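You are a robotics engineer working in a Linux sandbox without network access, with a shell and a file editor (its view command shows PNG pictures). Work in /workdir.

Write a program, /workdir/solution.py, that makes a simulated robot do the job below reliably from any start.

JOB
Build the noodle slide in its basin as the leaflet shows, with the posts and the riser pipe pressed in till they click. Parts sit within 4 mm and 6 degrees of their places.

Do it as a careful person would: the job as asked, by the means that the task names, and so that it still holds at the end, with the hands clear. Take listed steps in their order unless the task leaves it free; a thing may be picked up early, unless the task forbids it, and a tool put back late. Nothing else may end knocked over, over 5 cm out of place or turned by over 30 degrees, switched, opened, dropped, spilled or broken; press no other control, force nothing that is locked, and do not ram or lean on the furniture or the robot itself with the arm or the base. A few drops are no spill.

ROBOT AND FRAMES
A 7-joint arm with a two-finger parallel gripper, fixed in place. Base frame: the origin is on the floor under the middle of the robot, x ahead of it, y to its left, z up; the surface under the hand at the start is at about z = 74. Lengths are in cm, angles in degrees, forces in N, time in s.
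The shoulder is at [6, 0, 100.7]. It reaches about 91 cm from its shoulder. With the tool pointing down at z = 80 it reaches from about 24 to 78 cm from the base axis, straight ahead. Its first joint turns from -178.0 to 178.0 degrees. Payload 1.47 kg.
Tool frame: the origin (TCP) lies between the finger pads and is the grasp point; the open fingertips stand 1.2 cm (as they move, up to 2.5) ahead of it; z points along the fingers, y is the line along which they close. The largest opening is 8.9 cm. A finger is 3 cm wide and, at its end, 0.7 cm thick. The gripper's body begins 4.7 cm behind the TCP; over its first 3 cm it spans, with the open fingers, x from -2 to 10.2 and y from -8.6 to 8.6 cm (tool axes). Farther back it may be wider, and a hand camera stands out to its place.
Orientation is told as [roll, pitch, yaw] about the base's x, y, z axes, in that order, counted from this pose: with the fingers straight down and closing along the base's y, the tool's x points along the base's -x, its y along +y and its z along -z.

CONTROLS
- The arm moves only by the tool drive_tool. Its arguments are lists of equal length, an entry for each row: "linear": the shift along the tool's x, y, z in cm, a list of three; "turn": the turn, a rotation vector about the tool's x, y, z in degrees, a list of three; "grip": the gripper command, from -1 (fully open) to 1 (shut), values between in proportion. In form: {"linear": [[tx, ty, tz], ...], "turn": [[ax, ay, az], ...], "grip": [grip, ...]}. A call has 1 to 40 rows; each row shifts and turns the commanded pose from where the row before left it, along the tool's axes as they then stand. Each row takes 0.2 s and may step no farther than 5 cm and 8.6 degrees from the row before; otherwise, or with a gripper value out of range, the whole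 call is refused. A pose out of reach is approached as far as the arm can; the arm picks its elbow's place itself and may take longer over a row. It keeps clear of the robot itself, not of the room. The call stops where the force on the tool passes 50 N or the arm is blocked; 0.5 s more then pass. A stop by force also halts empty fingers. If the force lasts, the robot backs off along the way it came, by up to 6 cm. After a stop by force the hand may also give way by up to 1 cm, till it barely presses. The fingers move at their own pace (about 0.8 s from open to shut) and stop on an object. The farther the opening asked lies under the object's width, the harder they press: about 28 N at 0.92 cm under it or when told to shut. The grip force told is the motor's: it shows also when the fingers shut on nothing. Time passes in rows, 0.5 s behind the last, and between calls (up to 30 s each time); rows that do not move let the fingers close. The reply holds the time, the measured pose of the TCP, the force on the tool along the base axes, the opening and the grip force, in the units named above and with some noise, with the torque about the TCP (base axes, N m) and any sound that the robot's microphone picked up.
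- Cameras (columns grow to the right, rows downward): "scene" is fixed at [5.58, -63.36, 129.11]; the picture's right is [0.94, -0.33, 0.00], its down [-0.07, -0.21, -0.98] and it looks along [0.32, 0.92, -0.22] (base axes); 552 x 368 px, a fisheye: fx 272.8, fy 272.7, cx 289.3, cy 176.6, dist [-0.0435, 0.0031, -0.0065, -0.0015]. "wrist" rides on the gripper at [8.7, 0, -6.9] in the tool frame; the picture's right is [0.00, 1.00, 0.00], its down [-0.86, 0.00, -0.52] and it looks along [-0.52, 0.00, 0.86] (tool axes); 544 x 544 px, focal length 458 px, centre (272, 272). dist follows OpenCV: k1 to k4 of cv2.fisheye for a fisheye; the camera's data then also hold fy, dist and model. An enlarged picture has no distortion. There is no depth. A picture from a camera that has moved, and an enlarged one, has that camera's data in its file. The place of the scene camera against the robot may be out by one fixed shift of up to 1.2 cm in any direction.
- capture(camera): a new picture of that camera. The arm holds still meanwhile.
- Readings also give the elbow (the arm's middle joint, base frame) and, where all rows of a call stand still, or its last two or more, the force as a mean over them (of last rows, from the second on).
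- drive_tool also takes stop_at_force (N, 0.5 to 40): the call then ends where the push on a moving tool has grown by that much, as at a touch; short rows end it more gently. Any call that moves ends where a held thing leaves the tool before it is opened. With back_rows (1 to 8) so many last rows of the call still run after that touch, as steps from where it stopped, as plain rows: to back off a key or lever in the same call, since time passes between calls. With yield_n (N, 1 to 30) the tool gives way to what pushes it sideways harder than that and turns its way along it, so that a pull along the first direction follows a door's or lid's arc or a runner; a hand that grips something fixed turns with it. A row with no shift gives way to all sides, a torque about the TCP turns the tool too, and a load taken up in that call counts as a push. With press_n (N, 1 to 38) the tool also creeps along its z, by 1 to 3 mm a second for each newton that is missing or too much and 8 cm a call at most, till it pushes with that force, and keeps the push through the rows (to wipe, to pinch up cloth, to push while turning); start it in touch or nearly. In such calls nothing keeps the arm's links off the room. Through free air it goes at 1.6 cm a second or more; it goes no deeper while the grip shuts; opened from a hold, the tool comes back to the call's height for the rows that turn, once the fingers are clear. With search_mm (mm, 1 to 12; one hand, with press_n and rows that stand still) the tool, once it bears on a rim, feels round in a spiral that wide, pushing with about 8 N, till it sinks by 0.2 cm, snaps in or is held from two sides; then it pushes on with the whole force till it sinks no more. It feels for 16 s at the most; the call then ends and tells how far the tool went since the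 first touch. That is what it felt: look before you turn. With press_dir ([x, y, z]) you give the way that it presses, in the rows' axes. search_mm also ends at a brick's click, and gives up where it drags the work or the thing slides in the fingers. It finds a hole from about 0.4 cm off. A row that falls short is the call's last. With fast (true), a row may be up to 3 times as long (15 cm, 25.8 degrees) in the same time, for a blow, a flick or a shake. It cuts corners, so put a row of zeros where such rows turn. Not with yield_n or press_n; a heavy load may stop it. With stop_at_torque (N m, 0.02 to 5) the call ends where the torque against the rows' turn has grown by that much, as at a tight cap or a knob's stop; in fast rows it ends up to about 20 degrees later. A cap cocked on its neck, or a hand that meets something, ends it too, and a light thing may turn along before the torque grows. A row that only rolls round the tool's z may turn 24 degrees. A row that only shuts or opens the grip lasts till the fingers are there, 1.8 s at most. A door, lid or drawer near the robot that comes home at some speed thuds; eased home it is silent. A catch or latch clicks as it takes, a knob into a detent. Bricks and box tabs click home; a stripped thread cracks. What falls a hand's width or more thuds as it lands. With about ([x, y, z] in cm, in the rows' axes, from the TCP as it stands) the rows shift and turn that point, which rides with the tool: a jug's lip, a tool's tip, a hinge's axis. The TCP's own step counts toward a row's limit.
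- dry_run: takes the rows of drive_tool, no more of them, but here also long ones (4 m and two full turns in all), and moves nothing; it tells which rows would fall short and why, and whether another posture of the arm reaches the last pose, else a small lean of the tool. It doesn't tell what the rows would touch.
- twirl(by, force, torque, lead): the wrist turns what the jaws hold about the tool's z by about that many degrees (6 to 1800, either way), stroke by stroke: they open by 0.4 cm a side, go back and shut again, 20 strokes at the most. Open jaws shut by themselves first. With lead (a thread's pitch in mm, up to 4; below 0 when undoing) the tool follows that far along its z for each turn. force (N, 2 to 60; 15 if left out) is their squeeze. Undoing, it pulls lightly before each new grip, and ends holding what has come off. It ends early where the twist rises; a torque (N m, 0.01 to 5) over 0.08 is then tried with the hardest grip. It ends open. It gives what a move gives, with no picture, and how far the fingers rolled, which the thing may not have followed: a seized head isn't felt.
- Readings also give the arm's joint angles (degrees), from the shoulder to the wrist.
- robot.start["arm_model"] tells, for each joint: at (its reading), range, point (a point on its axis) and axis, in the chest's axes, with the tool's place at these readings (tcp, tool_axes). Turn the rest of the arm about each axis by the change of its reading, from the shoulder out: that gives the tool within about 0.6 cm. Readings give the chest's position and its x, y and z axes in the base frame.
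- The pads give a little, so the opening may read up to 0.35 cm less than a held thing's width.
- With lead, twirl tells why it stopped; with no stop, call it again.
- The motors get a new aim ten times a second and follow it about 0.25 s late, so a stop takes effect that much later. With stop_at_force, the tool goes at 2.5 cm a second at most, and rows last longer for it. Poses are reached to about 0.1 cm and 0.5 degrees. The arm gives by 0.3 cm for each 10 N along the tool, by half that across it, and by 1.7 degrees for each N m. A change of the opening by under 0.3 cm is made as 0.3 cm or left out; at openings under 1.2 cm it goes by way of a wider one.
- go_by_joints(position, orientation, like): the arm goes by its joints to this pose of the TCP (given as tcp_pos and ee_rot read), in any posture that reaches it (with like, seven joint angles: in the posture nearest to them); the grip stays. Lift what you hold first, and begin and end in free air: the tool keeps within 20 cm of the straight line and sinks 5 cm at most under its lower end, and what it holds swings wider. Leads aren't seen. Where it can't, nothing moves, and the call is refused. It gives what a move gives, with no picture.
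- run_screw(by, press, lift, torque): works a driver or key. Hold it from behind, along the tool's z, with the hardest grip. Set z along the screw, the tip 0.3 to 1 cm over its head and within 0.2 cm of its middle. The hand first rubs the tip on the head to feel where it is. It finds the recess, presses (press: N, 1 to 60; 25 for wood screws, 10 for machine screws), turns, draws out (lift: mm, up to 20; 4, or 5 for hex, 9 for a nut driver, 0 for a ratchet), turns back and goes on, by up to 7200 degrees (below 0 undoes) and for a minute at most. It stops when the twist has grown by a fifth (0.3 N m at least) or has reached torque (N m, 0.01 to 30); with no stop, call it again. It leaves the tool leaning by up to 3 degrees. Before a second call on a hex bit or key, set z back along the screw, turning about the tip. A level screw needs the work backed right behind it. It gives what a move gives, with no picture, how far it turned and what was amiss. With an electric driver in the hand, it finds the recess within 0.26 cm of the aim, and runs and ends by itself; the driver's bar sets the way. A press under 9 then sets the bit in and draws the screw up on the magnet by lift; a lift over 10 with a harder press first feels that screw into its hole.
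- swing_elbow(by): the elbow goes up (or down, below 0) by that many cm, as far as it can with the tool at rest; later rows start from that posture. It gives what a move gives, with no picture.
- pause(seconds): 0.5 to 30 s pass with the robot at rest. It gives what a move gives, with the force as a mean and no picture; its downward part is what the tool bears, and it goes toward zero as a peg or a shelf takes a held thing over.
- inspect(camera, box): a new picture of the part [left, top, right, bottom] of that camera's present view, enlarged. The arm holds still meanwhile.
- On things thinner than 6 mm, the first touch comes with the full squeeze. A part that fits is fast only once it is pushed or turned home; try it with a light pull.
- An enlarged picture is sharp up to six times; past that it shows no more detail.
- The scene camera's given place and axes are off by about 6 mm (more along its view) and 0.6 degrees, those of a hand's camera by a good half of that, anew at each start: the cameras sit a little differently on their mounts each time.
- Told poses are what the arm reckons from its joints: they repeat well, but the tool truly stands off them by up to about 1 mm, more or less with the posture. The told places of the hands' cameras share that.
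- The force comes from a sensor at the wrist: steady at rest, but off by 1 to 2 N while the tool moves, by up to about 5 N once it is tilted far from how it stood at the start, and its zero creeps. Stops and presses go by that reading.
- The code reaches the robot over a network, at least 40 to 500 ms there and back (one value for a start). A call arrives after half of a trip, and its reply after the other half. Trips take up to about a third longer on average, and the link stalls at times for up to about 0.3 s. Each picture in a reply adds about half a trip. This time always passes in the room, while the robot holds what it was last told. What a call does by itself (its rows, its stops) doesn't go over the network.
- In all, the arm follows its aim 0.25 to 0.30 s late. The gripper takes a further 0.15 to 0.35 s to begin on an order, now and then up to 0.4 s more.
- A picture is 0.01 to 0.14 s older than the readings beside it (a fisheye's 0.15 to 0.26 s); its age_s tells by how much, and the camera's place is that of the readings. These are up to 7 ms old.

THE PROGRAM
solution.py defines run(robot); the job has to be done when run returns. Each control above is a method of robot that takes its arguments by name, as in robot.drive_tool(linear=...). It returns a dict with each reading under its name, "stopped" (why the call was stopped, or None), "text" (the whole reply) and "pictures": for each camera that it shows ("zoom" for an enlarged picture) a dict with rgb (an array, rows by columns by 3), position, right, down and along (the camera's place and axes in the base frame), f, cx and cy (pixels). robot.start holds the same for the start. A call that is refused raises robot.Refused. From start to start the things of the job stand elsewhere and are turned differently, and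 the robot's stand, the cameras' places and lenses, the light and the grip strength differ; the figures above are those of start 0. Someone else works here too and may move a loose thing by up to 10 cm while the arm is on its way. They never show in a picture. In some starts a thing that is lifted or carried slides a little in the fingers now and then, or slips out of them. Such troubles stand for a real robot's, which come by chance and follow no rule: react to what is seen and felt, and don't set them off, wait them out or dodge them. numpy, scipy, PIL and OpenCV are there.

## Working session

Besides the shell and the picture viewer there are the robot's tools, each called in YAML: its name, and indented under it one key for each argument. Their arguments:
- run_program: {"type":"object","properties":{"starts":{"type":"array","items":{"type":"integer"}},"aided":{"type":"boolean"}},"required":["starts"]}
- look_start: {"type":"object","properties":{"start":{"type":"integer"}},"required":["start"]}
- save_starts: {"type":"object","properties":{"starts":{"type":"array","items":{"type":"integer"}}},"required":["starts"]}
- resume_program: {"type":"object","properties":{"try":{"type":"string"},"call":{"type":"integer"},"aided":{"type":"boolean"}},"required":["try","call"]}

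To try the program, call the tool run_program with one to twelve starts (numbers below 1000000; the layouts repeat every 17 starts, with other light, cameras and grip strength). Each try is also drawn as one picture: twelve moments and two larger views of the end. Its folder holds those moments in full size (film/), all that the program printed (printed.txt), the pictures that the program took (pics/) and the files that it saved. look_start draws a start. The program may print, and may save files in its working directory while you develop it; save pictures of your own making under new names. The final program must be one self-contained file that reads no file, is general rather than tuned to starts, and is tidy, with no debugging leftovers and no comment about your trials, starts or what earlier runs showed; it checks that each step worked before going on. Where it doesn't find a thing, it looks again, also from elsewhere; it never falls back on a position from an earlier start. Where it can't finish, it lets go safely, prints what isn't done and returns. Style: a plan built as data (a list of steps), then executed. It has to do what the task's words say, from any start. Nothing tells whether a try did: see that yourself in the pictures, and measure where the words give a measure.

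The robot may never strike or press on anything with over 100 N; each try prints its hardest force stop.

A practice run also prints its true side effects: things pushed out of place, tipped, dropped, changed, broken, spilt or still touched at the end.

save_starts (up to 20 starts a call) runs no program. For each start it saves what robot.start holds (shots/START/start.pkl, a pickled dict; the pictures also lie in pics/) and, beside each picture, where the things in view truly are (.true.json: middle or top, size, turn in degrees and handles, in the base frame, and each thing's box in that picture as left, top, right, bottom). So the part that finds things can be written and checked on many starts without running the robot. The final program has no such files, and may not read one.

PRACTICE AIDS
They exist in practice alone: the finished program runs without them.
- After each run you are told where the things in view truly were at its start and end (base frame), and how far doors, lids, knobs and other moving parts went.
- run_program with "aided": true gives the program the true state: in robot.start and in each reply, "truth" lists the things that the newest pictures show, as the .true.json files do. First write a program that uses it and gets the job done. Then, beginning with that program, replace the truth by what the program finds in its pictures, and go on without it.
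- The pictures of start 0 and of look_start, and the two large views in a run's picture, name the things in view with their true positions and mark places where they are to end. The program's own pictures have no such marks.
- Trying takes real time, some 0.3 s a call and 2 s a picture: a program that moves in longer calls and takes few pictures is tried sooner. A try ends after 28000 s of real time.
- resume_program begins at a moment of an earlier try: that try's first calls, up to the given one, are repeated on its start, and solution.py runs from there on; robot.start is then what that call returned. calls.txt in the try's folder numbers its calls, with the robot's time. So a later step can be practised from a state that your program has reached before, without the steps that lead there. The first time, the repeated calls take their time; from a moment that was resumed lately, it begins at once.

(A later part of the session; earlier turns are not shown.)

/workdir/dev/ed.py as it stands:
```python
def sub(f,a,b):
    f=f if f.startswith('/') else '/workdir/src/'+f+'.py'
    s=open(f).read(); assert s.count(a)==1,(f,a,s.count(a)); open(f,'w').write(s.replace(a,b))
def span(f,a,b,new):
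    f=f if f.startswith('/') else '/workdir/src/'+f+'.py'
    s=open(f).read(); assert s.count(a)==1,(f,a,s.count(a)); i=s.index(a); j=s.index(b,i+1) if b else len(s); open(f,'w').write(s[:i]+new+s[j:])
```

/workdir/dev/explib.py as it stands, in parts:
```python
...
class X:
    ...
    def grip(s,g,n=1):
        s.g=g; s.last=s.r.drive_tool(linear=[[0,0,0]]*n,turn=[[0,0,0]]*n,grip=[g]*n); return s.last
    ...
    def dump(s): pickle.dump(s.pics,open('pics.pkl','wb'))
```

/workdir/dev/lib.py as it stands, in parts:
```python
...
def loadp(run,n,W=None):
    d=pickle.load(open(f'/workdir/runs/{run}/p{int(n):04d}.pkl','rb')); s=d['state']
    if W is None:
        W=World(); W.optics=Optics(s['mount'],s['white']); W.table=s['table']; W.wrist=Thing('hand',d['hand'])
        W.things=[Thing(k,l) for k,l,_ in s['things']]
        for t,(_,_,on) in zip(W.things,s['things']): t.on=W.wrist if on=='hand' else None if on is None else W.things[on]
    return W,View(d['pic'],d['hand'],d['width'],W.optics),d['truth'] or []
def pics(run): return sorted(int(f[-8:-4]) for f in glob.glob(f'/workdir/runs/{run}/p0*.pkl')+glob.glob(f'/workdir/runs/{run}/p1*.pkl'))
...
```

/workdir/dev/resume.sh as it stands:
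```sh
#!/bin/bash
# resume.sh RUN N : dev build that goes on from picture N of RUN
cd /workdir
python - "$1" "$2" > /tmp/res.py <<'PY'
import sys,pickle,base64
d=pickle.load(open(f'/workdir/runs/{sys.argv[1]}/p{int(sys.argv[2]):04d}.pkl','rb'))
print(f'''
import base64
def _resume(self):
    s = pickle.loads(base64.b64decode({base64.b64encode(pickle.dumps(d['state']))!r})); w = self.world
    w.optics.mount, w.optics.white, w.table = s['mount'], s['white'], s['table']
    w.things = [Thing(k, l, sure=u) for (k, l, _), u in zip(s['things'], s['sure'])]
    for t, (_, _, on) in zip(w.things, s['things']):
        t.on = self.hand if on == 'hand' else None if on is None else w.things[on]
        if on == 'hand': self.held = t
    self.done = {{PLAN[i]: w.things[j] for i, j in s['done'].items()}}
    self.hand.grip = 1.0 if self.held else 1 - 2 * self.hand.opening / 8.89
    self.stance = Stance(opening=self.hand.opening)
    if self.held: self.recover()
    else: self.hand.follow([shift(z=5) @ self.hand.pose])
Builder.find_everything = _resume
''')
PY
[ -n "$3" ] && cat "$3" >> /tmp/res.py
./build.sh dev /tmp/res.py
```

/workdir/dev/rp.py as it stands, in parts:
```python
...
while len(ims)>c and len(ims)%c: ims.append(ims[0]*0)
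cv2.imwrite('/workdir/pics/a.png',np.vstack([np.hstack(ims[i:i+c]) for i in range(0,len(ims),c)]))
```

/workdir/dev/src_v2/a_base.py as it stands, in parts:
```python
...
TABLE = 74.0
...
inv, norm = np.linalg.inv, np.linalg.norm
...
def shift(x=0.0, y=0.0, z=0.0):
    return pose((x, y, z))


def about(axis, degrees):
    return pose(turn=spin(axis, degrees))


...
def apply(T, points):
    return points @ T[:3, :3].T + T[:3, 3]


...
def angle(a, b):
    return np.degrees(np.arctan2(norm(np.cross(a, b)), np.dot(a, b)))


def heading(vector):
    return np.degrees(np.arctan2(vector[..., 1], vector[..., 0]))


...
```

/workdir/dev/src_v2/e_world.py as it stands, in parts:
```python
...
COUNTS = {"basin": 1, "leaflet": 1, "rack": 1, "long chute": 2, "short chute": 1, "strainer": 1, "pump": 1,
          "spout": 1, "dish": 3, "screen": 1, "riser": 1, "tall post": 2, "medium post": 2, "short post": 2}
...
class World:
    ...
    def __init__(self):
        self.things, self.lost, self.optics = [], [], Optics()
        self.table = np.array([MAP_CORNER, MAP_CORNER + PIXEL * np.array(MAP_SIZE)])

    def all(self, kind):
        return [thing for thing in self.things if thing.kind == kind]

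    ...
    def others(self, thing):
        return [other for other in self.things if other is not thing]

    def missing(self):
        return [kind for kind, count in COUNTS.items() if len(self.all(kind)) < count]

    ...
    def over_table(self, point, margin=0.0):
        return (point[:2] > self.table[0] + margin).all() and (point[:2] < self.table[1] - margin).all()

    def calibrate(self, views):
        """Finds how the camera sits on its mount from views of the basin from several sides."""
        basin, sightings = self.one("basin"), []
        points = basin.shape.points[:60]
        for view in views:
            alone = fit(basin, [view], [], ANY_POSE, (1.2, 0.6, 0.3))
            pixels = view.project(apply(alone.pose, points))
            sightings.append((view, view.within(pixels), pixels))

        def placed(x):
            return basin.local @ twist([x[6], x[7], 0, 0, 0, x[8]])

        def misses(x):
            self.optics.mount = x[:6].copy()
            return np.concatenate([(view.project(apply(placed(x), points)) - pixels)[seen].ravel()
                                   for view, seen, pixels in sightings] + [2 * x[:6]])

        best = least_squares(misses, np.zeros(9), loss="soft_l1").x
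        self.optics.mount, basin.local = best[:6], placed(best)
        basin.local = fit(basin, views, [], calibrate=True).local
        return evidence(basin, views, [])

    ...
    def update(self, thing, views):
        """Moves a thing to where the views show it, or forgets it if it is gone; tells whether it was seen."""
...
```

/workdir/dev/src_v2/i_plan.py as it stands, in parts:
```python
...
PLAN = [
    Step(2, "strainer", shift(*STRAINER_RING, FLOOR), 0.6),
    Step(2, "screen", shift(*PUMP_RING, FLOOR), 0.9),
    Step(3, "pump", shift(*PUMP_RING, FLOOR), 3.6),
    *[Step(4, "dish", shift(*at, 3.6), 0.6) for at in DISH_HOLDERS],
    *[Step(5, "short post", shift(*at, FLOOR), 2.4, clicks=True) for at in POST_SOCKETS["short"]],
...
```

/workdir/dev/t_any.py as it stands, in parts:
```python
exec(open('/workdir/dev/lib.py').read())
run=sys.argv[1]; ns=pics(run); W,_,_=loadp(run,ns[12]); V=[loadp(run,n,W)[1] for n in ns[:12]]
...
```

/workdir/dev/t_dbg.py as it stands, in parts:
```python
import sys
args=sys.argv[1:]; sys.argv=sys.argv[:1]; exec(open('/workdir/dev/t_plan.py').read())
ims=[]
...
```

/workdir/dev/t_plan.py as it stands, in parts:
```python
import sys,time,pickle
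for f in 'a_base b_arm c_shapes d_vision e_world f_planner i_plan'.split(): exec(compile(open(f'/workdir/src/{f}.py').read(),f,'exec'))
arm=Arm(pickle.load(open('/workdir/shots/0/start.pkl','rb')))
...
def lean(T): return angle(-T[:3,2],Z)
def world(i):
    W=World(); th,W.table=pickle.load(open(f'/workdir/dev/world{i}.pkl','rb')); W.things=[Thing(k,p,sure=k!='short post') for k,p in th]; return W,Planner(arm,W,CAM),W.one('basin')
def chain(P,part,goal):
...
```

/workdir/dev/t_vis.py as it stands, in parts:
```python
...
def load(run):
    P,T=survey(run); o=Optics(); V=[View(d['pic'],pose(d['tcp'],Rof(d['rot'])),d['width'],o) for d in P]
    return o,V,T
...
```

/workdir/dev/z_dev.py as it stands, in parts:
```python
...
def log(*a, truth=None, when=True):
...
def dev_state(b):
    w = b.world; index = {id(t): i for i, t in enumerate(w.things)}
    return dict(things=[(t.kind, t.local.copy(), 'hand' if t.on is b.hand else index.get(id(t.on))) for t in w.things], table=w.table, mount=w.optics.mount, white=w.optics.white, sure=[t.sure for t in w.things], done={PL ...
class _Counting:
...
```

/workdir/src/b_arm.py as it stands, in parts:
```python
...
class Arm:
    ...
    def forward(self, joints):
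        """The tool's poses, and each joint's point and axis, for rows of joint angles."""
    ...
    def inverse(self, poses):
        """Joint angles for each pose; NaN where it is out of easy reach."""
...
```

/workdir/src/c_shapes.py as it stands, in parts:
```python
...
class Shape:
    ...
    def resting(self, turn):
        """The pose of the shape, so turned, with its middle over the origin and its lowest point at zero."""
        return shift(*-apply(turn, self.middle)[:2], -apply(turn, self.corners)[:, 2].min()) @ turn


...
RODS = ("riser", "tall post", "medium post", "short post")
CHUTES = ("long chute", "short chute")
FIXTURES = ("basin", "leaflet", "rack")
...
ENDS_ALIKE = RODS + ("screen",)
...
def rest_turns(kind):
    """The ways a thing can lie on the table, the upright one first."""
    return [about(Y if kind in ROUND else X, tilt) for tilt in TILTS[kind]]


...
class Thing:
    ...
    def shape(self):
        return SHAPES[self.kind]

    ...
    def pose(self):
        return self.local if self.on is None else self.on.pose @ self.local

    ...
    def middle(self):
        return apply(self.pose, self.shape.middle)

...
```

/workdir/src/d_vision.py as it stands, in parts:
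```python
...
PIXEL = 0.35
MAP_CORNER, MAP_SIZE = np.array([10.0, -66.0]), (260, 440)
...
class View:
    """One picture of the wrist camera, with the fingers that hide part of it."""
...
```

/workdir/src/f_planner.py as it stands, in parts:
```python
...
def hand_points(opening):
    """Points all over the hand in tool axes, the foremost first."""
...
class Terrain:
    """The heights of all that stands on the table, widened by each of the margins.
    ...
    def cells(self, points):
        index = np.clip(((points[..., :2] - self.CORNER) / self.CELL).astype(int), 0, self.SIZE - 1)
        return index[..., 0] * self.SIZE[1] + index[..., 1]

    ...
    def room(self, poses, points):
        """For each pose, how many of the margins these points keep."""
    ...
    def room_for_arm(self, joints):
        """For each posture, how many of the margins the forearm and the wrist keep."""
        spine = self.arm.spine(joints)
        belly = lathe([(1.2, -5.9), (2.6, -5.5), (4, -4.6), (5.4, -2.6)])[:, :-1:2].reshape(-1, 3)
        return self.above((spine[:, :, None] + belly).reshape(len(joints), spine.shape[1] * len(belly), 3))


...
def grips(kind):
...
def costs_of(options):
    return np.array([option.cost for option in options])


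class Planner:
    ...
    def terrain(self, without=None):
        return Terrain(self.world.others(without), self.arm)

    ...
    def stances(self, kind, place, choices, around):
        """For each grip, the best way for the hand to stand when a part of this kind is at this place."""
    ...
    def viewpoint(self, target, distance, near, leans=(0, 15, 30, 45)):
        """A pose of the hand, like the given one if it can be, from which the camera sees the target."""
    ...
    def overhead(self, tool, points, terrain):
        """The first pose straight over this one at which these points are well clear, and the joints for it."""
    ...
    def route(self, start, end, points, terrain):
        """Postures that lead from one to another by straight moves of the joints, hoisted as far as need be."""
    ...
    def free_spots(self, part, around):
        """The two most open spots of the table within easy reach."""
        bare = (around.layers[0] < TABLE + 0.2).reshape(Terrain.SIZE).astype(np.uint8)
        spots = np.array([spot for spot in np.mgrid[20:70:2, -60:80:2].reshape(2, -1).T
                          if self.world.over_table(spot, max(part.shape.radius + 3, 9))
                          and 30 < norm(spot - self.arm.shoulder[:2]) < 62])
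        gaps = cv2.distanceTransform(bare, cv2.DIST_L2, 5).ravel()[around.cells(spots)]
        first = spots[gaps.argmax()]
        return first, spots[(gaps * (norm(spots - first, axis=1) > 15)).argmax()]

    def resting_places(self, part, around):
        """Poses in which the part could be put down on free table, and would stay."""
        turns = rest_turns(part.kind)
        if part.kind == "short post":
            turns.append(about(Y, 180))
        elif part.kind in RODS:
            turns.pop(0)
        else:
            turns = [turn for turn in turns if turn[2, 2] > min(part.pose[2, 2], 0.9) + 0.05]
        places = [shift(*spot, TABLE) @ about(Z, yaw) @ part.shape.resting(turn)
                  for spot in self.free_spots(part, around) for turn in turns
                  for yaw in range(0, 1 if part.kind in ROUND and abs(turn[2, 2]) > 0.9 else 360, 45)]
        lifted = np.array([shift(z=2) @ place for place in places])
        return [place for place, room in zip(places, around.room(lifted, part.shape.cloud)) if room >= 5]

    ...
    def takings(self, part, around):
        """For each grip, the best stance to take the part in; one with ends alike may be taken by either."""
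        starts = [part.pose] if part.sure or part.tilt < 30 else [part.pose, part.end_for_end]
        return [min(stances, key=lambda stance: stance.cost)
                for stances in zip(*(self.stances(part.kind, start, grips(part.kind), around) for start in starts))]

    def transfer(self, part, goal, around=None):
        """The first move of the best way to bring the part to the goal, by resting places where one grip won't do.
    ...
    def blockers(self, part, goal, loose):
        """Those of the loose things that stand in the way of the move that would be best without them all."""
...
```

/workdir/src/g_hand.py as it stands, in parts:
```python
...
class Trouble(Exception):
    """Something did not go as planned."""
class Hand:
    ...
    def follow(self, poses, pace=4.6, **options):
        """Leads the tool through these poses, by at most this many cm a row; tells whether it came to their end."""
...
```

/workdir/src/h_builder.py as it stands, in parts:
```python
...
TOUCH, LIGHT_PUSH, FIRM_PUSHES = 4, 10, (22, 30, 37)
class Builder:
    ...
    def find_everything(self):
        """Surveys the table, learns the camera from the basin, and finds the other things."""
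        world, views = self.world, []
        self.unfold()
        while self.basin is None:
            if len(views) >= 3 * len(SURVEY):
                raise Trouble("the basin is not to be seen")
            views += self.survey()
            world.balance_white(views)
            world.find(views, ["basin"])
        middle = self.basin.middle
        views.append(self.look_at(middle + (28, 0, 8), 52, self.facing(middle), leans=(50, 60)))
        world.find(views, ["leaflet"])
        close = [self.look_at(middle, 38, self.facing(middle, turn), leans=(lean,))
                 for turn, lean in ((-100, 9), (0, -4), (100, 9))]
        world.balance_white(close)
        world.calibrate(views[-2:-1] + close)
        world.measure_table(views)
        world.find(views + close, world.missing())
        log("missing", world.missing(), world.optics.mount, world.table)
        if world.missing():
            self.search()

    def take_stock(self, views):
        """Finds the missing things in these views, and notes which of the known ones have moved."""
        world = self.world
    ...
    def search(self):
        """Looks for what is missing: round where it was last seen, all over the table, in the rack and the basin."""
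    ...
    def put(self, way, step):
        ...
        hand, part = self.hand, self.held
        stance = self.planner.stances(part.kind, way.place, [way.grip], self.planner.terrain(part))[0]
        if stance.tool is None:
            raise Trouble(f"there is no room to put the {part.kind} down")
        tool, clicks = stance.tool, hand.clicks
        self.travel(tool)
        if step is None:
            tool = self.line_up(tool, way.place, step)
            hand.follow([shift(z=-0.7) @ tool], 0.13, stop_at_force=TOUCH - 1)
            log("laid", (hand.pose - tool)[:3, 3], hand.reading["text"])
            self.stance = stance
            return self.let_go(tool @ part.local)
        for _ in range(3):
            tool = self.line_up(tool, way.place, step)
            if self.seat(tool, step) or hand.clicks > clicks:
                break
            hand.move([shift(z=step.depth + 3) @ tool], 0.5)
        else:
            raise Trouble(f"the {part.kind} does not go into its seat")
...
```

```bash
cd /workdir && cat dev/mkworlds.py; cat > /tmp/e.py <<'EOF'
from ed import *
sub('e_world','''        self.table = np.array([MAP_CORNER, MAP_CORNER + PIXEL * np.array(MAP_SIZE)])
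''','''        self.table = np.array([MAP_CORNER, MAP_CORNER + PIXEL * np.array(MAP_SIZE)])
        self.spread = None
''')
sub('e_world','''    def calibrate(self, views):
''','''    def note_spread(self):
        """Notes the box in which the things stand: there the table is certain."""
        middles = [thing.middle[:2] for thing in self.things]
        self.spread = np.min(middles, 0), np.max(middles, 0)

    def calibrate(self, views):
''')
sub('f_planner','''        spots = np.array([spot for spot in np.mgrid[20:70:2, -60:80:2].reshape(2, -1).T
''','''        spots = np.array([spot for spot in product(*map(np.arange, *self.world.spread, (2, 2)))
''')
sub('f_planner','''min(part.pose[2, 2], 0.9) + 0.05]''','''min(part.pose[2, 2], 0.9) - 0.1]''')
sub('h_builder','''        if world.missing():
            self.search()

''','''        if world.missing():
            self.search()
        world.note_spread()

''')
sub('h_builder','''            hand.follow([shift(z=-0.7) @ tool], 0.13, stop_at_force=TOUCH - 1)
            log("laid", (hand.pose - tool)[:3, 3], hand.reading["text"])
''','''            if hand.follow([shift(z=-1) @ tool], 0.13, stop_at_force=TOUCH - 1):
                self.planner.failed.append(tool)
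                raise Trouble(f"nothing is felt under the {part.kind}")
            log("laid", (hand.pose - tool)[:3, 3], hand.reading["text"])
''')
sub('/workdir/dev/t_plan.py','''for k,p in th]; return W''','''for k,p in th]; W.note_spread(); return W''')
sub('/workdir/dev/lib.py','''    return W,View(''','''        W.spread=s.get('spread') or (W.table[0]+(8,15),W.table[1]-(30,15))
    return W,View(''')
sub('/workdir/dev/z_dev.py','''table=w.table,''','''table=w.table, spread=w.spread,''')
sub('/workdir/dev/resume.sh','''s['white'], s['table']
''','''s['white'], s['table']
    w.spread = s.get('spread') or (w.table[0] + (8, 15), w.table[1] - (30, 15))
''')
EOF
PYTHONPATH=dev python /tmp/e.py; grep -n "def over_table" -A2 src/e_world.py; ls runs | tr '\n' ' '
```

```text
__name__='x'; exec(open('/workdir/dev/t_vis.py').read()); exec(compile(open('/workdir/src/e_world.py').read(),'e_world','exec'))
DEBUG=0
for i in sys.argv[1:]:
    o,V,T=load(RUNS[int(i)]); W=World(); W.optics=o; W.balance_white(V[:6]); W.find(V[:6],['basin']); W.balance_white(V[6:])
    W.calibrate(V[5:]); W.measure_table(V[:6]); W.find(V,W.missing())
    pickle.dump(([(t.kind,t.pose) for t in W.things],W.table),open(f'/workdir/dev/world{i}.pkl','wb'))
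    b=W.one('basin'); l=W.one('leaflet')
    print(i,W.missing(),b.middle.round(),l and (l.pose[:3,3].round(),heading(l.pose[:3,0]).round()),W.table.round().tolist())
54:    def over_table(self, point, margin=0.0):
55-        return (point[:2] > self.table[0] + margin).all() and (point[:2] < self.table[1] - margin).all()
56-
002_start1 003_start3 004_start2 005_start2 006_start1 007_start8 009_start0 009_start10 009_start18 009_start22 009_start26 009_start28 009_start36 009_start4 009_start40 009_start54 009_start58 009_start8 010_start0 010_start1 010_start2 011_start0 011_start1 012_start0 012_start1 012_start2 013_start1 014_start0 014_start1 014_start2 014_start3 015_start3 016_start3 017_start1 017_start2 017_start3 017_start4 017_start5 017_start6 018_start6 019_start6 020_start10 020_start11 020_start12 020_start13 020_start14 020_start15 020_start16 020_start5 020_start6 020_start7 020_start8 020_start9 021_start10 021_start13 021_start5 021_start7 021_start8 021_start9 022_start17 022_start18 022_start19 022_start20 022_start21 022_start22 
```

```bash
cd /workdir && cat > dev/mkw2.py <<'EOF'
exec(open('/workdir/dev/lib.py').read())
R={0:'014_start0',1:'017_start1',2:'017_start2',3:'017_start3',4:'017_start4'}
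R.update({i:f'020_start{i}' for i in (6,11,12,14,15,16)}); R.update({i:f'021_start{i}' for i in (5,7,8,9,10,13)})
for i,r in sorted(R.items()):
    for n in pics(r):
        s=pickle.load(open(f'/workdir/runs/{r}/p{n:04d}.pkl','rb'))['state']
        if len(s['things'])==sum(COUNTS.values()): break
    W,_,_=loadp(r,n); pickle.dump(([(t.kind,t.pose) for t in W.things],W.table),open(f'/workdir/dev/world{i}.pkl','wb')); print(i,n,end='; ')
EOF
python dev/mkw2.py
cat > dev/t_drop.py <<'EOF'
# t_drop.py seed count [kinds] : plans for parts dropped on the table near where they were
__name__='x'; exec(open('/workdir/dev/t_plan.py').read())
def build_to(W,b,k,rng):
    for s in PLAN[:k]:
        parts=[p for p in W.all(s.kind) if p.on is not b]; part=parts[rng.integers(len(parts))]; part.local,part.on=s.place,b
    parts=[p for p in W.all(PLAN[k].kind) if p.on is not b]; return parts[rng.integers(len(parts))]
def drop(W,part,rng,sd=5):
    tree=cKDTree(np.concatenate([o.cloud for o in W.others(part)])); ter=Terrain(W.others(part),arm,(0,))
    while True:
        turns=rest_turns(part.kind)[part.kind in RODS:]; k=rng.integers(len(turns))
        yaw=heading(part.pose[:3,0])+rng.normal()*15 if part.kind in CHUTES else rng.random()*360
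        T=shift(*(part.middle[:2]+rng.normal(size=2)*sd),TABLE)@about(Z,yaw)@part.shape.resting(turns[k]); d=about(Z,rng.random()*360)[:3,0]*0.1
        for _ in range(100):
            c=apply(T,part.shape.cloud)
            if (ter.layers[0][ter.cells(c)]<np.maximum(c[:,2],TABLE+0.5)).all(): break
            T=pose(d)@T
        else: continue
        if W.over_table(apply(T,part.shape.middle),2): return T
def scenario(seed,kinds=()):
    rng=np.random.default_rng(seed); i=rng.integers(17); W,P,b=world(i)
    k=rng.choice([k for k,s in enumerate(PLAN) if not kinds or s.kind in kinds]); part=build_to(W,b,k,rng)
    part.local=drop(W,part,rng); part.sure=part.kind not in ENDS_ALIKE
    return i,k,W,P,b,part,b.pose@PLAN[k].place
def trip(P,part,goal):
    out=[]
    for k in range(6):
        t0=time.time(); way=P.transfer(part,goal)
        if not np.isfinite(way.cost): return out+[f'FAIL {part.middle.round()} take {costs_of(P.takings(part,P.terrain(part))).min():.0f} blockers {[o.kind for o in P.blockers(part,goal,[t for t in P.world.things if t.on is None and t.kind not in FIXTURES])]}']
        st=P.stances(part.kind,way.place,[way.grip],P.terrain(part))[0]; flags=''
        v=next((v for v in (P.viewpoint(part.middle,22+1.1*part.shape.radius+f,way.stance.tool) for f in (0,6,14)) if v is not None),None)
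        ter=P.terrain(); pts=hand_points(round(way.stance.opening,1))
        if v is None: flags+=' NOVIEW'
        elif P.route(P.overhead(v,pts,ter)[1],P.overhead(way.stance.tool@shift(z=-way.stance.slide),pts,ter)[1],pts,ter) is None: flags+=' NOROUTE1'
        pts=np.r_[hand_points(way.grip.width),apply(inv(way.grip.tool),part.shape.cloud)]; ter=P.terrain(part)
        if P.route(P.overhead(shift(z=3.5)@way.stance.tool,pts,ter)[1],P.overhead(st.tool,pts,ter)[1],pts,ter) is None: flags+=' NOROUTE2'
        out.append(f'{way.cost:.0f} w{way.grip.width:.1f} take {way.stance.cost:.0f}/{lean(way.stance.tool):.0f}{"s" if way.stance.slide else ""} put {st.cost:.0f}/{lean(st.tool):.0f}{"s" if st.slide else ""}'+flags+(f' stage{angle(way.place[:3,2],Z):.0f}' if way.place is not goal else '')+f' {time.time()-t0:.0f}s')
        part.local=way.place
        if way.place is goal: return out
        part.sure=True
    return out+['LOOP']
if sys.argv[0].endswith('t_drop.py'):
  seeds=range(int(sys.argv[1]),int(sys.argv[1])+int(sys.argv[2])) if ',' not in sys.argv[1] else map(int,sys.argv[1].strip(',').split(','))
  for seed in seeds:
    i,k,W,P,b,part,goal=scenario(seed,[a.replace('_',' ') for a in sys.argv[3:]])
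    print(seed,'w',i,part.kind,round(part.tilt),' > '.join(trip(P,part,goal)),flush=True)
EOF
export OMP_NUM_THREADS=1 OPENBLAS_NUM_THREADS=1; (timeout 560 python dev/t_drop.py 0 100 > /tmp/d0.txt 2>&1 &) ; timeout 560 python dev/t_drop.py 100 100 > /tmp/d1.txt 2>&1; cat /tmp/d0.txt /tmp/d1.txt | wc -l; grep -hE "FAIL|NO|LOOP|Error" /tmp/d0.txt /tmp/d1.txt
```

```text
0 30; 1 42; 2 44; 3 42; 4 43; 5 42; 6 43; 7 43; 8 44; 9 43; 10 42; 11 44; 12 44; 13 44; 14 42; 15 43; 16 43; 95
    elif P.route(P.overhead(v,pts,ter)[1],P.overhead(way.stance.tool@shift(z=-way.stance.slide),pts,ter)[1],pts,ter) is None: flags+=' NOROUTE1'
ValueError: cannot convert float NaN to integer
104 w 11 short chute 77 FAIL [69. 59. 76.] take inf blockers []
117 w 2 short chute 77 FAIL [71. 57. 76.] take inf blockers []
119 w 7 spout 90 FAIL [59. 62. 75.] take inf blockers []
128 w 12 tall post 90 FAIL [59. -1. 75.] take inf blockers []
158 w 7 spout 90 FAIL [61. 59. 75.] take inf blockers []
    elif P.route(P.overhead(v,pts,ter)[1],P.overhead(way.stance.tool@shift(z=-way.stance.slide),pts,ter)[1],pts,ter) is None: flags+=' NOROUTE1'
ValueError: cannot convert float NaN to integer
```

```bash
cd /workdir; cat /tmp/d0.txt /tmp/d1.txt | cut -c1-200 | head -110
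```

```text
0 w 14 riser 90 7 w1.6 take 1/30 put 2/60 3s
1 w 8 medium post 90 10 w2.0 take 5/45 put 1/45 2s
2 w 14 dish 70 13 w4.5 take 0/5 put 0/5 stage70 5s > 5 w4.5 take 1/40 put 2/30 1s
3 w 13 screen 0 5 w0.8 take 0/0 put 1/0 1s
4 w 12 spout 90 18 w6.2 take 1/30 put 2/60 stage0 3s > 2 w2.6 take 0/0 put 1/0 0s
Traceback (most recent call last):
  File "/workdir/dev/t_drop.py", line 45, in <module>
    print(seed,'w',i,part.kind,round(part.tilt),' > '.join(trip(P,part,goal)),flush=True)
                                                           ~~~~^^^^^^^^^^^^^
  File "/workdir/dev/t_drop.py", line 33, in trip
    elif P.route(P.overhead(v,pts,ter)[1],P.overhead(way.stance.tool@shift(z=-way.stance.slide),pts,ter)[1],pts,ter) is None: flags+=' NOROUTE1'
         ~~~~~~~^^^^^^^^^^^^^^^^^^^^^^^^^^^^^^^^^^^^^^^^^^^^^^^^^^^^^^^^^^^^^^^^^^^^^^^^^^^^^^^^^^^^^^^^^^^^^^^^^^^^
  File "f_planner", line 284, in route
  File "f_planner", line 188, in between
ValueError: cannot convert float NaN to integer
100 w 13 short chute 77 25 w0.5 take 13/59s put 2/27 16s
101 w 5 spout 90 24 w6.2 take 0/15 put 0/15 stage90 3s > 11 w6.2 take 1/30 put 4/60 0s
102 w 7 pump 90 13 w4.7 take 0/0 put 0/0 stage90 5s > 6 w2.5 take 2/45 put 2/45 1s
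103 w 9 dish 90 13 w4.5 take 1/0 put 0/20 stage70 8s > 4 w4.5 take 1/40 put 1/30 1s
104 w 11 short chute 77 FAIL [69. 59. 76.] take inf blockers []
105 w 4 riser 90 7 w1.6 take 1/30 put 2/60 2s
106 w 9 spout 0 2 w2.6 take 0/0 put 1/0 0s
107 w 1 tall post 90 13 w2.0 take 0/0 put 0/0 stage90 5s > 6 w2.0 take 1/45 put 1/45 1s
108 w 0 short chute 180 44 w2.9 take 2/45 put 3/58 stage77 16s > 23 w0.5 take 12/57s put 1/20 13s
109 w 9 medium post 90 16 w2.0 take 2/0 put 0/0 stage90 5s > 6 w2.0 take 1/30 put 3/60 1s
110 w 10 long chute 0 2 w4.8 take 0/0 put 0/0 2s
111 w 8 pump 90 20 w4.7 take 5/21 put 0/15 stage90 5s > 5 w2.5 take 1/45 put 2/45 1s
112 w 3 screen 90 13 w0.8 take 5/45s put 2/45 5s
113 w 4 screen 0 4 w0.8 take 0/0 put 1/0 1s
114 w 2 tall post 90 8 w2.0 take 3/45 put 2/45 1s
115 w 10 tall post 90 7 w2.0 take 2/45 put 1/45 1s
116 w 4 pump 90 13 w4.7 take 0/0 put 0/0 stage90 5s > 6 w2.5 take 1/30 put 2/60 1s
117 w 2 short chute 77 FAIL [71. 57. 76.] take inf blockers []
118 w 6 long chute 77 17 w2.9 take 0/17 put 7/60s 13s
119 w 7 spout 90 FAIL [59. 62. 75.] take inf blockers []
120 w 5 short chute 77 39 w2.9 take 0/2 put 0/2 stage77 13s > 23 w0.5 take 11/57s put 1/20 13s
121 w 4 riser 90 9 w1.6 take 2/30 put 3/60 2s
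122 w 14 short chute 0 3 w4.8 take 1/15 put 1/15 1s
123 w 0 tall post 90 8 w2.0 take 2/30 put 3/60 1s
124 w 14 long chute 77 42 w2.9 take 1/2 put 0/2 stage77 4s > 25 w0.5 take 11/59s put 4/27 4s
125 w 7 short chute 77 24 w0.5 take 12/57s put 2/20 13s
126 w 5 strainer 0 2 w0.6 take 0/0 put 0/0 1s
127 w 8 screen 90 16 w5.5 take 2/30 put 3/60 stage0 5s > 5 w0.8 take 0/0 put 1/0 1s
128 w 12 tall post 90 FAIL [59. -1. 75.] take inf blockers []
129 w 9 short post 90 18 w2.0 take 0/15 put 0/15 stage90 13s > 9 w2.0 take 3/60 put 2/30 2s
130 w 12 short post 90 16 w2.0 take 2/30 put 3/60 stage0 14s > 2 w2.0 take 0/0 put 1/0 3s
131 w 7 riser 90 7 w1.6 take 1/30 put 2/60 2s
132 w 14 pump 0 2 w2.5 take 0/0 put 0/0 1s
133 w 8 spout 90 28 w6.2 take 4/0 put 0/0 stage90 3s > 11 w6.2 take 2/60 put 2/30 0s
134 w 13 spout 180 35 w6.2 take 1/30 put 3/60 stage90 4s > 18 w6.2 take 1/30 put 3/60 stage0 3s > 2 w2.6 take 0/0 put 0/0 0s
135 w 8 medium post 90 14 w2.0 take 0/0 put 0/0 stage90 5s > 6 w2.0 take 1/45 put 2/45 1s
136 w 16 pump 90 13 w4.7 take 1/0 put 0/0 stage90 5s > 5 w2.5 take 1/45 put 2/45 1s
137 w 8 short chute 77 36 w0.5 take 13/61s put 2/32 stage0 14s > 2 w4.8 take 0/0 put 1/0 1s
138 w 10 medium post 90 6 w2.0 take 1/45 put 2/45 2s
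139 w 7 short post 90 9 w2.0 take 4/60 put 1/30 2s
140 w 10 tall post 90 6 w2.0 take 1/30 put 2/60 2s
141 w 6 tall post 90 7 w2.0 take 3/60 put 1/30 2s
142 w 0 strainer 88 11 w0.6 take 7/58s put 1/30 1s
143 w 15 short post 90 13 w2.0 take 3/45 put 2/45 14s
144 w 5 long chute 180 57 w4.8 take 2/0 put 0/0 stage180 17s > 43 w2.9 take 1/45 put 3/58 stage77 17s > 24 w0.5 take 12/57s put 2/20 16s
145 w 8 riser 90 10 w1.6 take 5/60 put 1/30 3s
146 w 14 long chute 77 24 w0.5 take 12/59s put 2/27 9s
147 w 0 spout 90 12 w6.2 take 2/30 put 4/60 3s
148 w 1 riser 90 8 w1.6 take 2/30 put 2/60 3s
149 w 5 screen 90 13 w5.5 take 5/60 put 5/30 6s
150 w 8 strainer 88 11 w0.6 take 7/59s put 2/30 1s
151 w 12 medium post 90 6 w2.0 take 1/30 put 2/60 2s
152 w 11 dish 70 10 w4.5 take 3/29 put 3/60 1s
153 w 11 long chute 77 29 w0.5 take 16/59s put 2/27 9s
154 w 5 medium post 90 16 w2.0 take 2/0 put 0/0 stage90 5s > 6 w2.0 take 2/60 put 1/30 1s
155 w 1 dish 90 18 w4.5 take 4/0 put 0/20 stage70 8s > 4 w4.5 take 1/40 put 1/30 1s
156 w 16 pump 0 2 w2.5 take 0/0 put 0/0 1s
157 w 0 dish 70 5 w4.5 take 0/25 put 2/45 1s
158 w 7 spout 90 FAIL [61. 59. 75.] take inf blockers []
159 w 14 long chute 180 59 w4.8 take 1/0 put 0/0 stage180 10s > 48 w2.9 take 2/45 put 7/58 stage77 10s > 24 w0.5 take 12/57s put 2/20 9s
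160 w 1 medium post 90 11 w2.0 take 6/45 put 2/45 2s
161 w 16 short post 90 16 w2.0 take 1/15 put 0/15 stage90 15s > 7 w2.0 take 2/60 put 1/30 2s
162 w 9 screen 0 5 w0.8 take 0/0 put 1/0 1s
163 w 7 long chute 0 4 w4.8 take 2/0 put 0/0 1s
164 w 9 screen 0 5 w0.8 take 0/0 put 1/0 1s
165 w 9 short post 90 17 w2.0 take 0/15 put 0/15 stage90 14s > 8 w2.0 take 3/60 put 1/30 2s
166 w 15 tall post 90 6 w2.0 take 1/30 put 2/60 1s
167 w 13 screen 90 12 w5.5 take 2/45 put 6/45 1s
168 w 6 dish 90 19 w4.5 take 3/21 put 0/5 stage70 8s > 4 w4.5 take 1/40 put 1/30 1s
169 w 15 medium post 90 6 w2.0 take 1/30 put 2/60 2s
Traceback (most recent call last):
  File "/workdir/dev/t_drop.py", line 45, in <module>
    print(seed,'w',i,part.kind,round(part.tilt),' > '.join(trip(P,part,goal)),flush=True)
                                                           ~~~~^^^^^^^^^^^^^
  File "/workdir/dev/t_drop.py", line 33, in trip
    elif P.route(P.overhead(v,pts,ter)[1],P.overhead(way.stance.tool@shift(z=-way.stance.slide),pts,ter)[1],pts,ter) is None: flags+=' NOROUTE1'
         ~~~~~~~^^^^^^^^^^^^^^^^^^^^^^^^^^^^^^^^^^^^^^^^^^^^^^^^^^^^^^^^^^^^^^^^^^^^^^^^^^^^^^^^^^^^^^^^^^^^^^^^^^^^
  File "f_planner", line 284, in route
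  File "f_planner", line 188, in between
ValueError: cannot convert float NaN to integer
```

```bash
cd /workdir && cat > dev/t_top.py <<'EOF'
# t_top.py seeds... : top views of drop scenarios
exec(open('/workdir/dev/t_drop.py').read())
ims=[]
for seed in map(int,sys.argv[1:]):
    i,k,W,P,b,part,goal=scenario(seed)
    im=np.zeros((400,600,3),'u1')
    for t in sorted(W.things,key=lambda t:t is part):
        c=apply(t.pose,t.shape.points); c=c[np.argsort(c[:,2])]
        u=(300-(c[:,1]-15)*4).astype(int).clip(0,599); v=(400-c[:,0]*4).astype(int).clip(0,399)
        g=(70+(c[:,2]-TABLE)*25).clip(0,255).astype('u1'); im[v,u]=np.c_[g*(t is not part),g*(t is not part),g]
    cv2.circle(im,(360,376),int(4*80),(0,90,0)); cv2.putText(im,f'{seed} {part.kind} {part.tilt:.0f}',(5,20),0,0.6,(0,255,255)); ims.append(im)
    bare=Terrain([],arm); print(seed,'alone',costs_of(P.takings(part,bare)).min())
while len(ims)%2: ims.append(ims[0]*0)
cv2.imwrite('/workdir/pics/a.png',np.vstack([np.hstack(ims[i:i+2]) for i in range(0,len(ims),2)]))
EOF
python dev/t_top.py 104 117 119 128 158 153
```

```text
104 alone 11.920957566939222
117 alone 11.618774347017066
119 alone 3.296648592258362
128 alone 4.6640524494070866e-07
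158 alone 1.8044428123020637
153 alone 0.21335265847407017
```

View /workdir/pics/a.png

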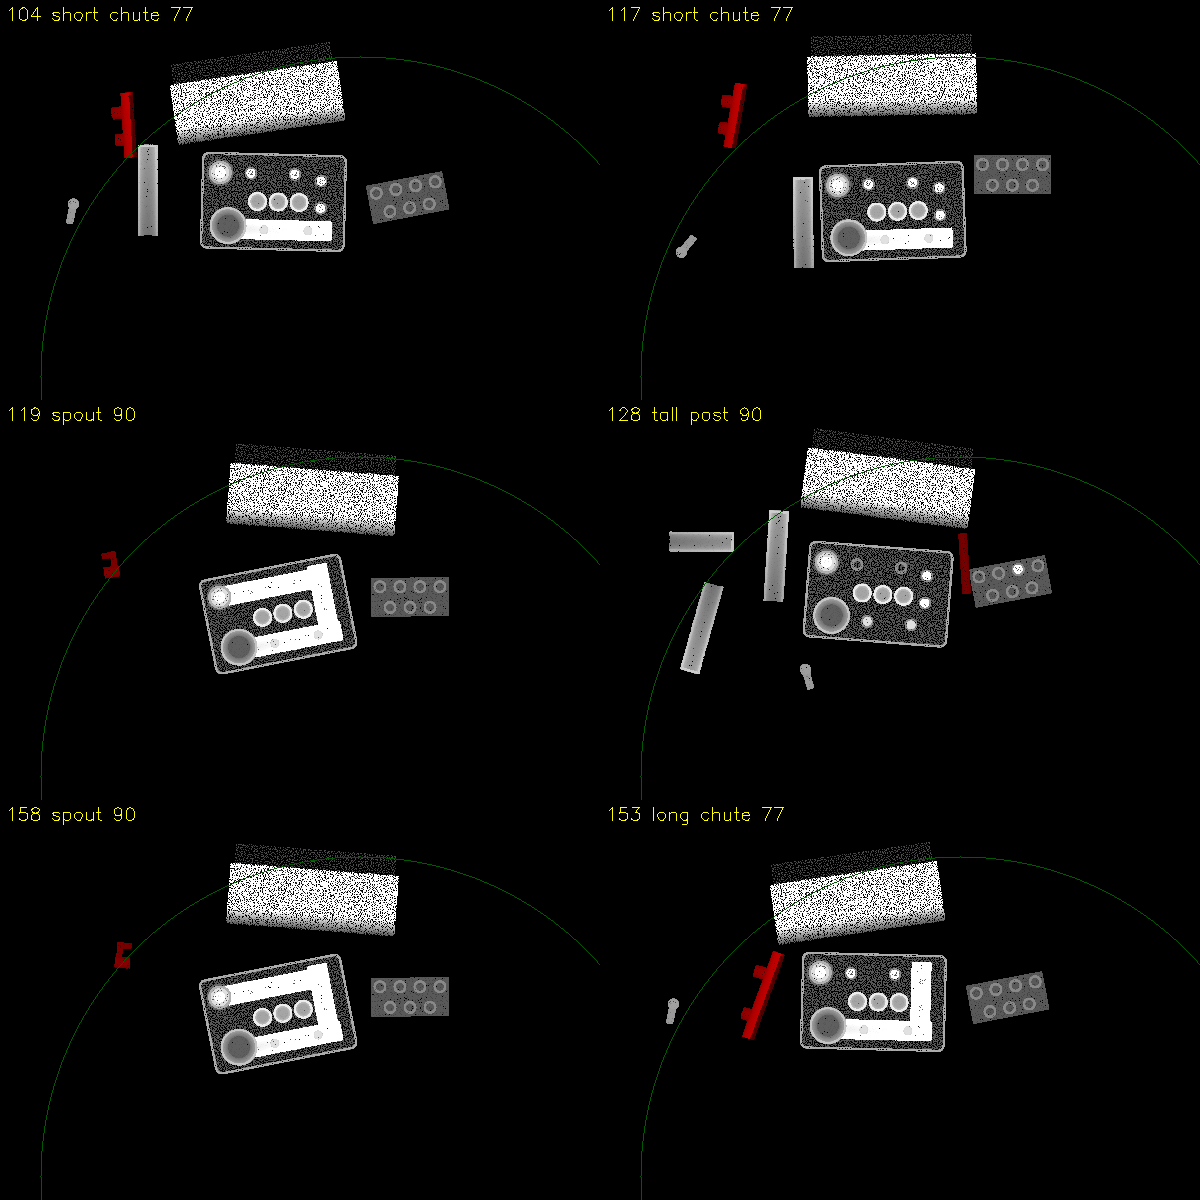

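```bash
cd /workdir && cat > /tmp/t.py <<'EOF'
exec(open('/workdir/dev/t_drop.py').read())
for seed in (117,119,158,104,128):
    i,k,W,P,b,part,goal=scenario(seed)
    bare=Terrain([],arm); S=P.takings(part,bare); ter=P.terrain(part)
    print(seed,np.isfinite(costs_of(S)).sum(),len(S))
    for g,s in sorted(zip(grips(part.kind),S),key=lambda p:p[1].cost)[:4]:
        if s.tool is None: continue
        j=arm.inverse(s.tool); print('  w',g.width,round(s.cost,1),'lean',round(lean(s.tool)),j.round()[0],'arm',ter.room_for_arm(j),'hand',ter.room(s.tool[None],hand_points(s.opening)),s.tool[:3,3].round(1))
    print('  real',costs_of(P.takings(part,ter)).min(), [ (o.kind,round(costs_of(P.takings(part,Terrain([o],arm))).min(),1)) for o in W.others(part) if o.kind in ('basin','leaflet','rack','riser','long chute')])
EOF
python /tmp/t.py
```

```text
117 13 1903
  w 0.45 11.6 lean 62 [ 41.  69.   0.  72.  -9. -24.  78.] arm [0] hand [4] [66.4 55.5 79.5]
  w 0.45 11.7 lean 62 [  41.   69.    0.   72.   -9.  -24. -102.] arm [0] hand [4] [66.4 55.5 79.5]
  w 0.45 11.7 lean 62 [ 37.  77.   0.  57. -25. -17. -88.] arm [0] hand [0] [70.  55.4 79.2]
  w 0.45 11.7 lean 62 [ 37.  77.   0.  57. -25. -17.  92.] arm [0] hand [0] [70.  55.4 79.2]
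  real inf [('basin', np.float64(12.1)), ('leaflet', np.float64(11.6)), ('rack', np.float64(11.6)), ('long chute', np.float64(11.6)), ('long chute', np.float64(12.1)), ('riser', np.float64(inf))]
119 1 662
  w 6.25 3.3 lean 60 [  39.   76.    0.   45.   75.   51. -108.] arm [0] hand [6] [59.1 60.6 76.9]
  real inf [('basin', np.float64(3.3)), ('leaflet', np.float64(3.3)), ('rack', np.float64(3.3)), ('long chute', np.float64(3.3)), ('long chute', np.float64(inf)), ('riser', np.float64(inf))]
158 4 662
  w 6.25 1.8 lean 45 [ 43.  71.   0.  51.  56.  35. -83.] arm [0] hand [4] [61.3 59.7 77. ]
  w 6.25 1.9 lean 45 [ 42.  68.   0.  55.  58.  35. -86.] arm [0] hand [4] [61.2 58.6 77. ]
  w 6.25 3.6 lean 60 [  41.   69.    0.   57.   87.   37. -113.] arm [0] hand [0] [61.2 59.3 76.9]
  w 6.25 3.7 lean 60 [  40.   67.    0.   61.   89.   38. -115.] arm [0] hand [0] [61.1 58.2 76.9]
  real inf [('basin', np.float64(1.8)), ('leaflet', np.float64(1.8)), ('rack', np.float64(1.8)), ('long chute', np.float64(inf)), ('long chute', np.float64(1.8)), ('riser', np.float64(inf))]
104 16 1903
  w 0.45 11.9 lean 57 [ 35.  74.   0.  44.  70.  49. -12.] arm [0] hand [0] [64.5 56.5 79.3]
  w 0.45 12.0 lean 57 [ 35.  70.   0.  51.  72.  48. -16.] arm [0] hand [0] [63.5 56.2 79.4]
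  w 0.45 12.2 lean 59 [ 37.  76.   0.  43.  76.  33. -16.] arm [0] hand [0] [69.2 56.4 79.6]
  w 0.45 12.2 lean 62 [ 33.  73.   0.  60. -62. -26. -62.] arm [0] hand [0] [64.3 56.1 79.5]
  real inf [('basin', np.float64(11.9)), ('leaflet', np.float64(12.8)), ('rack', np.float64(11.9)), ('long chute', np.float64(11.9)), ('long chute', np.float64(12.8)), ('riser', np.float64(inf))]
128 78 412
  w 2.0 0.0 lean 0 [-1. 40. -0. 94.  0. 46. -4.] arm [6] hand [0] [66.6 -0.6 77. ]
  w 2.0 0.0 lean 0 [-1. 40. -0. 94.  0. 46. -4.] arm [6] hand [0] [66.6 -0.6 77. ]
  w 2.0 0.0 lean 0 [-1. 39. -0. 96. -0. 45. -4.] arm [6] hand [0] [65.9 -0.7 77. ]
  w 2.0 0.0 lean 0 [-1. 39. -0. 96. -0. 45. -4.] arm [6] hand [0] [65.9 -0.7 77. ]
  real inf [('basin', np.float64(0.2)), ('leaflet', np.float64(0.0)), ('rack', np.float64(0.0)), ('long chute', np.float64(0.0)), ('long chute', np.float64(0.0)), ('riser', np.float64(0.0))]
```

```bash
cd /workdir && awk '$1>="#129" && $1<="#200" && length($1)==4' runs/021_start13/log.txt | cut -c1-190 | head -50; awk '$1>=150 && $1<=162' runs/021_start13/calls.txt | tr '\n' ';'
```

```text
#129 229s gripped pump 2.50 F: [0.6, -0.3, 0.3] | mean force: [0.38, -0.13, 0.23] | w: 2.42
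#131 232s TROUBLE it slipped out of the fingers F: [0.1, 0.2, -0.3] | w: 0.0 | stopped in row 2: the held thing left the tool; the commanded pose is now the measured one
#144 248s match pump (28.36 -29.8 77.65) 0.00 [s1.0 c0.85 e0.26 k0.60] TRUE-EST (-0.86 -1 -1.25) tilt 90
#144 248s match pump (27.56 -30.85 76.37) 90.00 [s1.0 c0.98 e0.77 k0.99] TRUE-EST (-0.06 0.05 0.03) tilt 90
#144 248s match pump (27.56 -30.83 76.26) 90.21 [s1.0 c0.98 e0.83 k0.99] TRUE-EST (-0.06 0.03 0.14) tilt 90
#144 248s searched []
#150 258s update pump (-0.03 -0.02 -0.01) [s1.0 c0.98 e0.79 k0.99] TRUE-EST (-0.03 0.06 0.14) tilt 90
#150 258s STEP pump 6.02 2.50 45 goal
#155 269s update pump (-0.01 0.09 0) [s1.0 c0.99 e0.77 k0.99] TRUE-EST (-0.01 -0.04 0.02) tilt 90
#159 276s TROUBLE it slipped out of the fingers F: [0.3, 0.3, 0.4] | mean force: [0.55, -0.13, -0.04] | w: 2.5 | stopped in row 1: the held thing left the tool; the commanded pose is now the
#169 292s update pump (0.32 0.62 -0.13) [s1.0 c0.98 e0.80 k0.99] TRUE-EST (-0.04 0.05 0.05) tilt 90
#169 292s STEP pump 6.54 2.50 30 goal
#173 298s update pump (-0.03 -0.11 0) [s1.0 c0.98 e0.68 k1.00] TRUE-EST (0 0.16 -0.07) tilt 90
#176 305s gripped pump 2.50 F: [0.5, 0.1, 0.1] | mean force: [0.59, 0.07, -0.19] | w: 2.5
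#183 317s held (0.03 -0.03 0.13 -0.22 0.46 -0.43) [s0.6 c0.99 e0.80 k0.86] TRUE-EST (-0.12 -0.14 -0.06) tilt 1
#185 320s held (-0.02 0 0.04 -0.09 -0.01 -0.02) [s0.6 c1.00 e0.82 k0.86] TRUE-EST (-0.11 -0.14 -0.06) tilt 0
#189 331s lowered (-0.09 0.04 0.18) F: [1.9, 0.5, -0.1] | w: 2.46 | stopped in row 37: touch
#192 334s check pump (-0.05 -0.04 0.17 0.15 -0.04 -0.15) [s1.0 c1.00 e0.39 k0.92] [s1.0 c1.00 e0.86 k0.99] TRUE-EST (-0.2 -0.09 0.05) tilt 0
#196 343s update dish (-0.08 0.04 0) [s1.0 c0.87 e0.73 k0.74] TRUE-EST (-0.09 -0.09 0) tilt 0
#196 343s update long chute (-0.04 0.04 -0.03) [s0.6 c0.97 e0.70 k0.86] TRUE-EST (-0.18 -0.15 0) tilt 0 dyaw 0.5
#196 343s STEP dish 2.28 4.50 0 goal
#200 350s update dish (-0.04 -0.01 0) [s1.0 c0.90 e0.58 k0.71] TRUE-EST (-0.05 -0.09 0) tilt 0
150 258.3 s capture;151 261.0 s drive_tool;152 264.0 s go_by_joints;153 266.9 s go_by_joints;154 268.9 s drive_tool;155 269.1 s capture;156 272.9 s drive_tool;157 273.7 s drive_tool;158 274.5 s drive_tool;159 275.8 s drive_tool;160 277.9 s pause;161 279.3 s drive_tool;162 282.9 s drive_tool;
```

```bash
cd /workdir && cat > /tmp/t.py <<'EOF'
__name__='x'; exec(open('/workdir/dev/t_plan.py').read())
import glob
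print(arm.shoulder, arm.points.round(1))
def d(T,w=6.8):
    p=apply(T,hand_points(w)); p=p[p[:,2]<arm.shoulder[2]+8]; return norm(p[:,:2]-arm.shoulder[:2],axis=1).min() if len(p) else 99
for j in [(-14.8,-37.2,0.3,161.6,0.6,55.8,18.3),(-18.5,-43.2,0.3,164.9,0.5,58.3,49.9),(-20.4,-46.2,0.3,166.5,0.5,59.5,65.6),(-21.1,-47.7,0.1,167.2,0.3,60.3,73.7),(-21.89,-48.85,0,167.67,0,61.19,81.67)]:
    T=arm.forward(np.array(j))[0][0]; print(j,d(T).round(1),T[:3,3].round(1),T[:3,0].round(2))
out=[]
for f in glob.glob('/workdir/runs/02[01]*/p*.pkl')+glob.glob('/workdir/runs/017*/p*.pkl'):
    s=pickle.load(open(f,'rb')); out.append((round(d(s['hand']),1),*arm.inverse(s['hand'])[0].round()[[1,3,5]],*s['hand'][:3,3].round(),f[14:]))
for o in sorted(out)[:12]: print(*o)
print(); 
for o in sorted([o for o in out if o[2]==o[2]],key=lambda o:-o[2])[:12]: print(*o)
EOF
python /tmp/t.py
```

```text
[  5.99   0.   100.69] [[  6.    0.  100.7]
 [  6.    0.  100.7]
 [  6.    0.  130. ]
 [ 11.2   0.  130. ]
 [  3.5   0.  164.2]
 [  3.5   0.  164.2]
 [ -4.1   0.  173.9]]
(-14.8, -37.2, 0.3, 161.6, 0.6, 55.8, 18.3) 20.0 [31.8 -6.6 89.5] [ 0.84 -0.55 -0.01]
(-18.5, -43.2, 0.3, 164.9, 0.5, 58.3, 49.9) 17.5 [29.4 -7.6 89.6] [ 0.37 -0.93 -0.  ]
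(-20.4, -46.2, 0.3, 166.5, 0.5, 59.5, 65.6) 15.4 [28.2 -8.1 89.5] [ 0.07 -1.   -0.  ]
(-21.1, -47.7, 0.1, 167.2, 0.3, 60.3, 73.7) 14.5 [27.7 -8.2 89.5] [-0.09 -1.   -0.  ]
(-21.89, -48.85, 0, 167.67, 0, 61.19, 81.67) 14.0 [27.1 -8.5 89.5] [-0.23 -0.97 -0.  ]
12.8 15.0 171.0 -51.0 42.0 -5.0 82.0 020_start11/p0358.pkl
13.4 -26.0 173.0 47.0 25.0 -12.0 80.0 017_start1/p0338.pkl
13.8 -19.0 168.0 51.0 27.0 -6.0 80.0 021_start13/p0283.pkl
14.4 -30.0 171.0 53.0 24.0 6.0 81.0 017_start1/p0146.pkl
14.7 37.0 160.0 -68.0 33.0 -28.0 80.0 017_start4/p0216.pkl
14.8 27.0 167.0 -59.0 29.0 -33.0 78.0 021_start7/p0707.pkl
14.9 -9.0 171.0 -43.0 49.0 5.0 94.0 017_start2/p0549.pkl
14.9 15.0 163.0 -59.0 33.0 -28.0 88.0 017_start4/p0214.pkl
15.0 -0.0 171.0 -51.0 49.0 5.0 92.0 017_start2/p0540.pkl
15.0 2.0 171.0 -53.0 49.0 5.0 91.0 017_start2/p0542.pkl
15.1 -65.0 170.0 60.0 30.0 4.0 94.0 017_start4/p0097.pkl
15.1 -3.0 171.0 -35.0 29.0 -33.0 86.0 021_start7/p0705.pkl

13.4 -26.0 173.0 47.0 25.0 -12.0 80.0 017_start1/p0338.pkl
12.8 15.0 171.0 -51.0 42.0 -5.0 82.0 020_start11/p0358.pkl
20.8 -43.0 171.0 18.0 42.0 4.0 95.0 021_start13/p0676.pkl
15.1 -3.0 171.0 -35.0 29.0 -33.0 86.0 021_start7/p0705.pkl
17.3 -40.0 171.0 49.0 29.0 4.0 85.0 017_start4/p0101.pkl
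14.9 -9.0 171.0 -43.0 49.0 5.0 94.0 017_start2/p0549.pkl
15.0 2.0 171.0 -53.0 49.0 5.0 91.0 017_start2/p0542.pkl
15.0 -0.0 171.0 -51.0 49.0 5.0 92.0 017_start2/p0540.pkl
14.4 -30.0 171.0 53.0 24.0 6.0 81.0 017_start1/p0146.pkl
18.3 -37.0 170.0 48.0 31.0 1.0 85.0 020_start11/p0108.pkl
15.6 -63.0 170.0 58.0 31.0 0.0 94.0 020_start12/p0099.pkl
17.9 -38.0 170.0 48.0 30.0 0.0 85.0 020_start12/p0103.pkl
```

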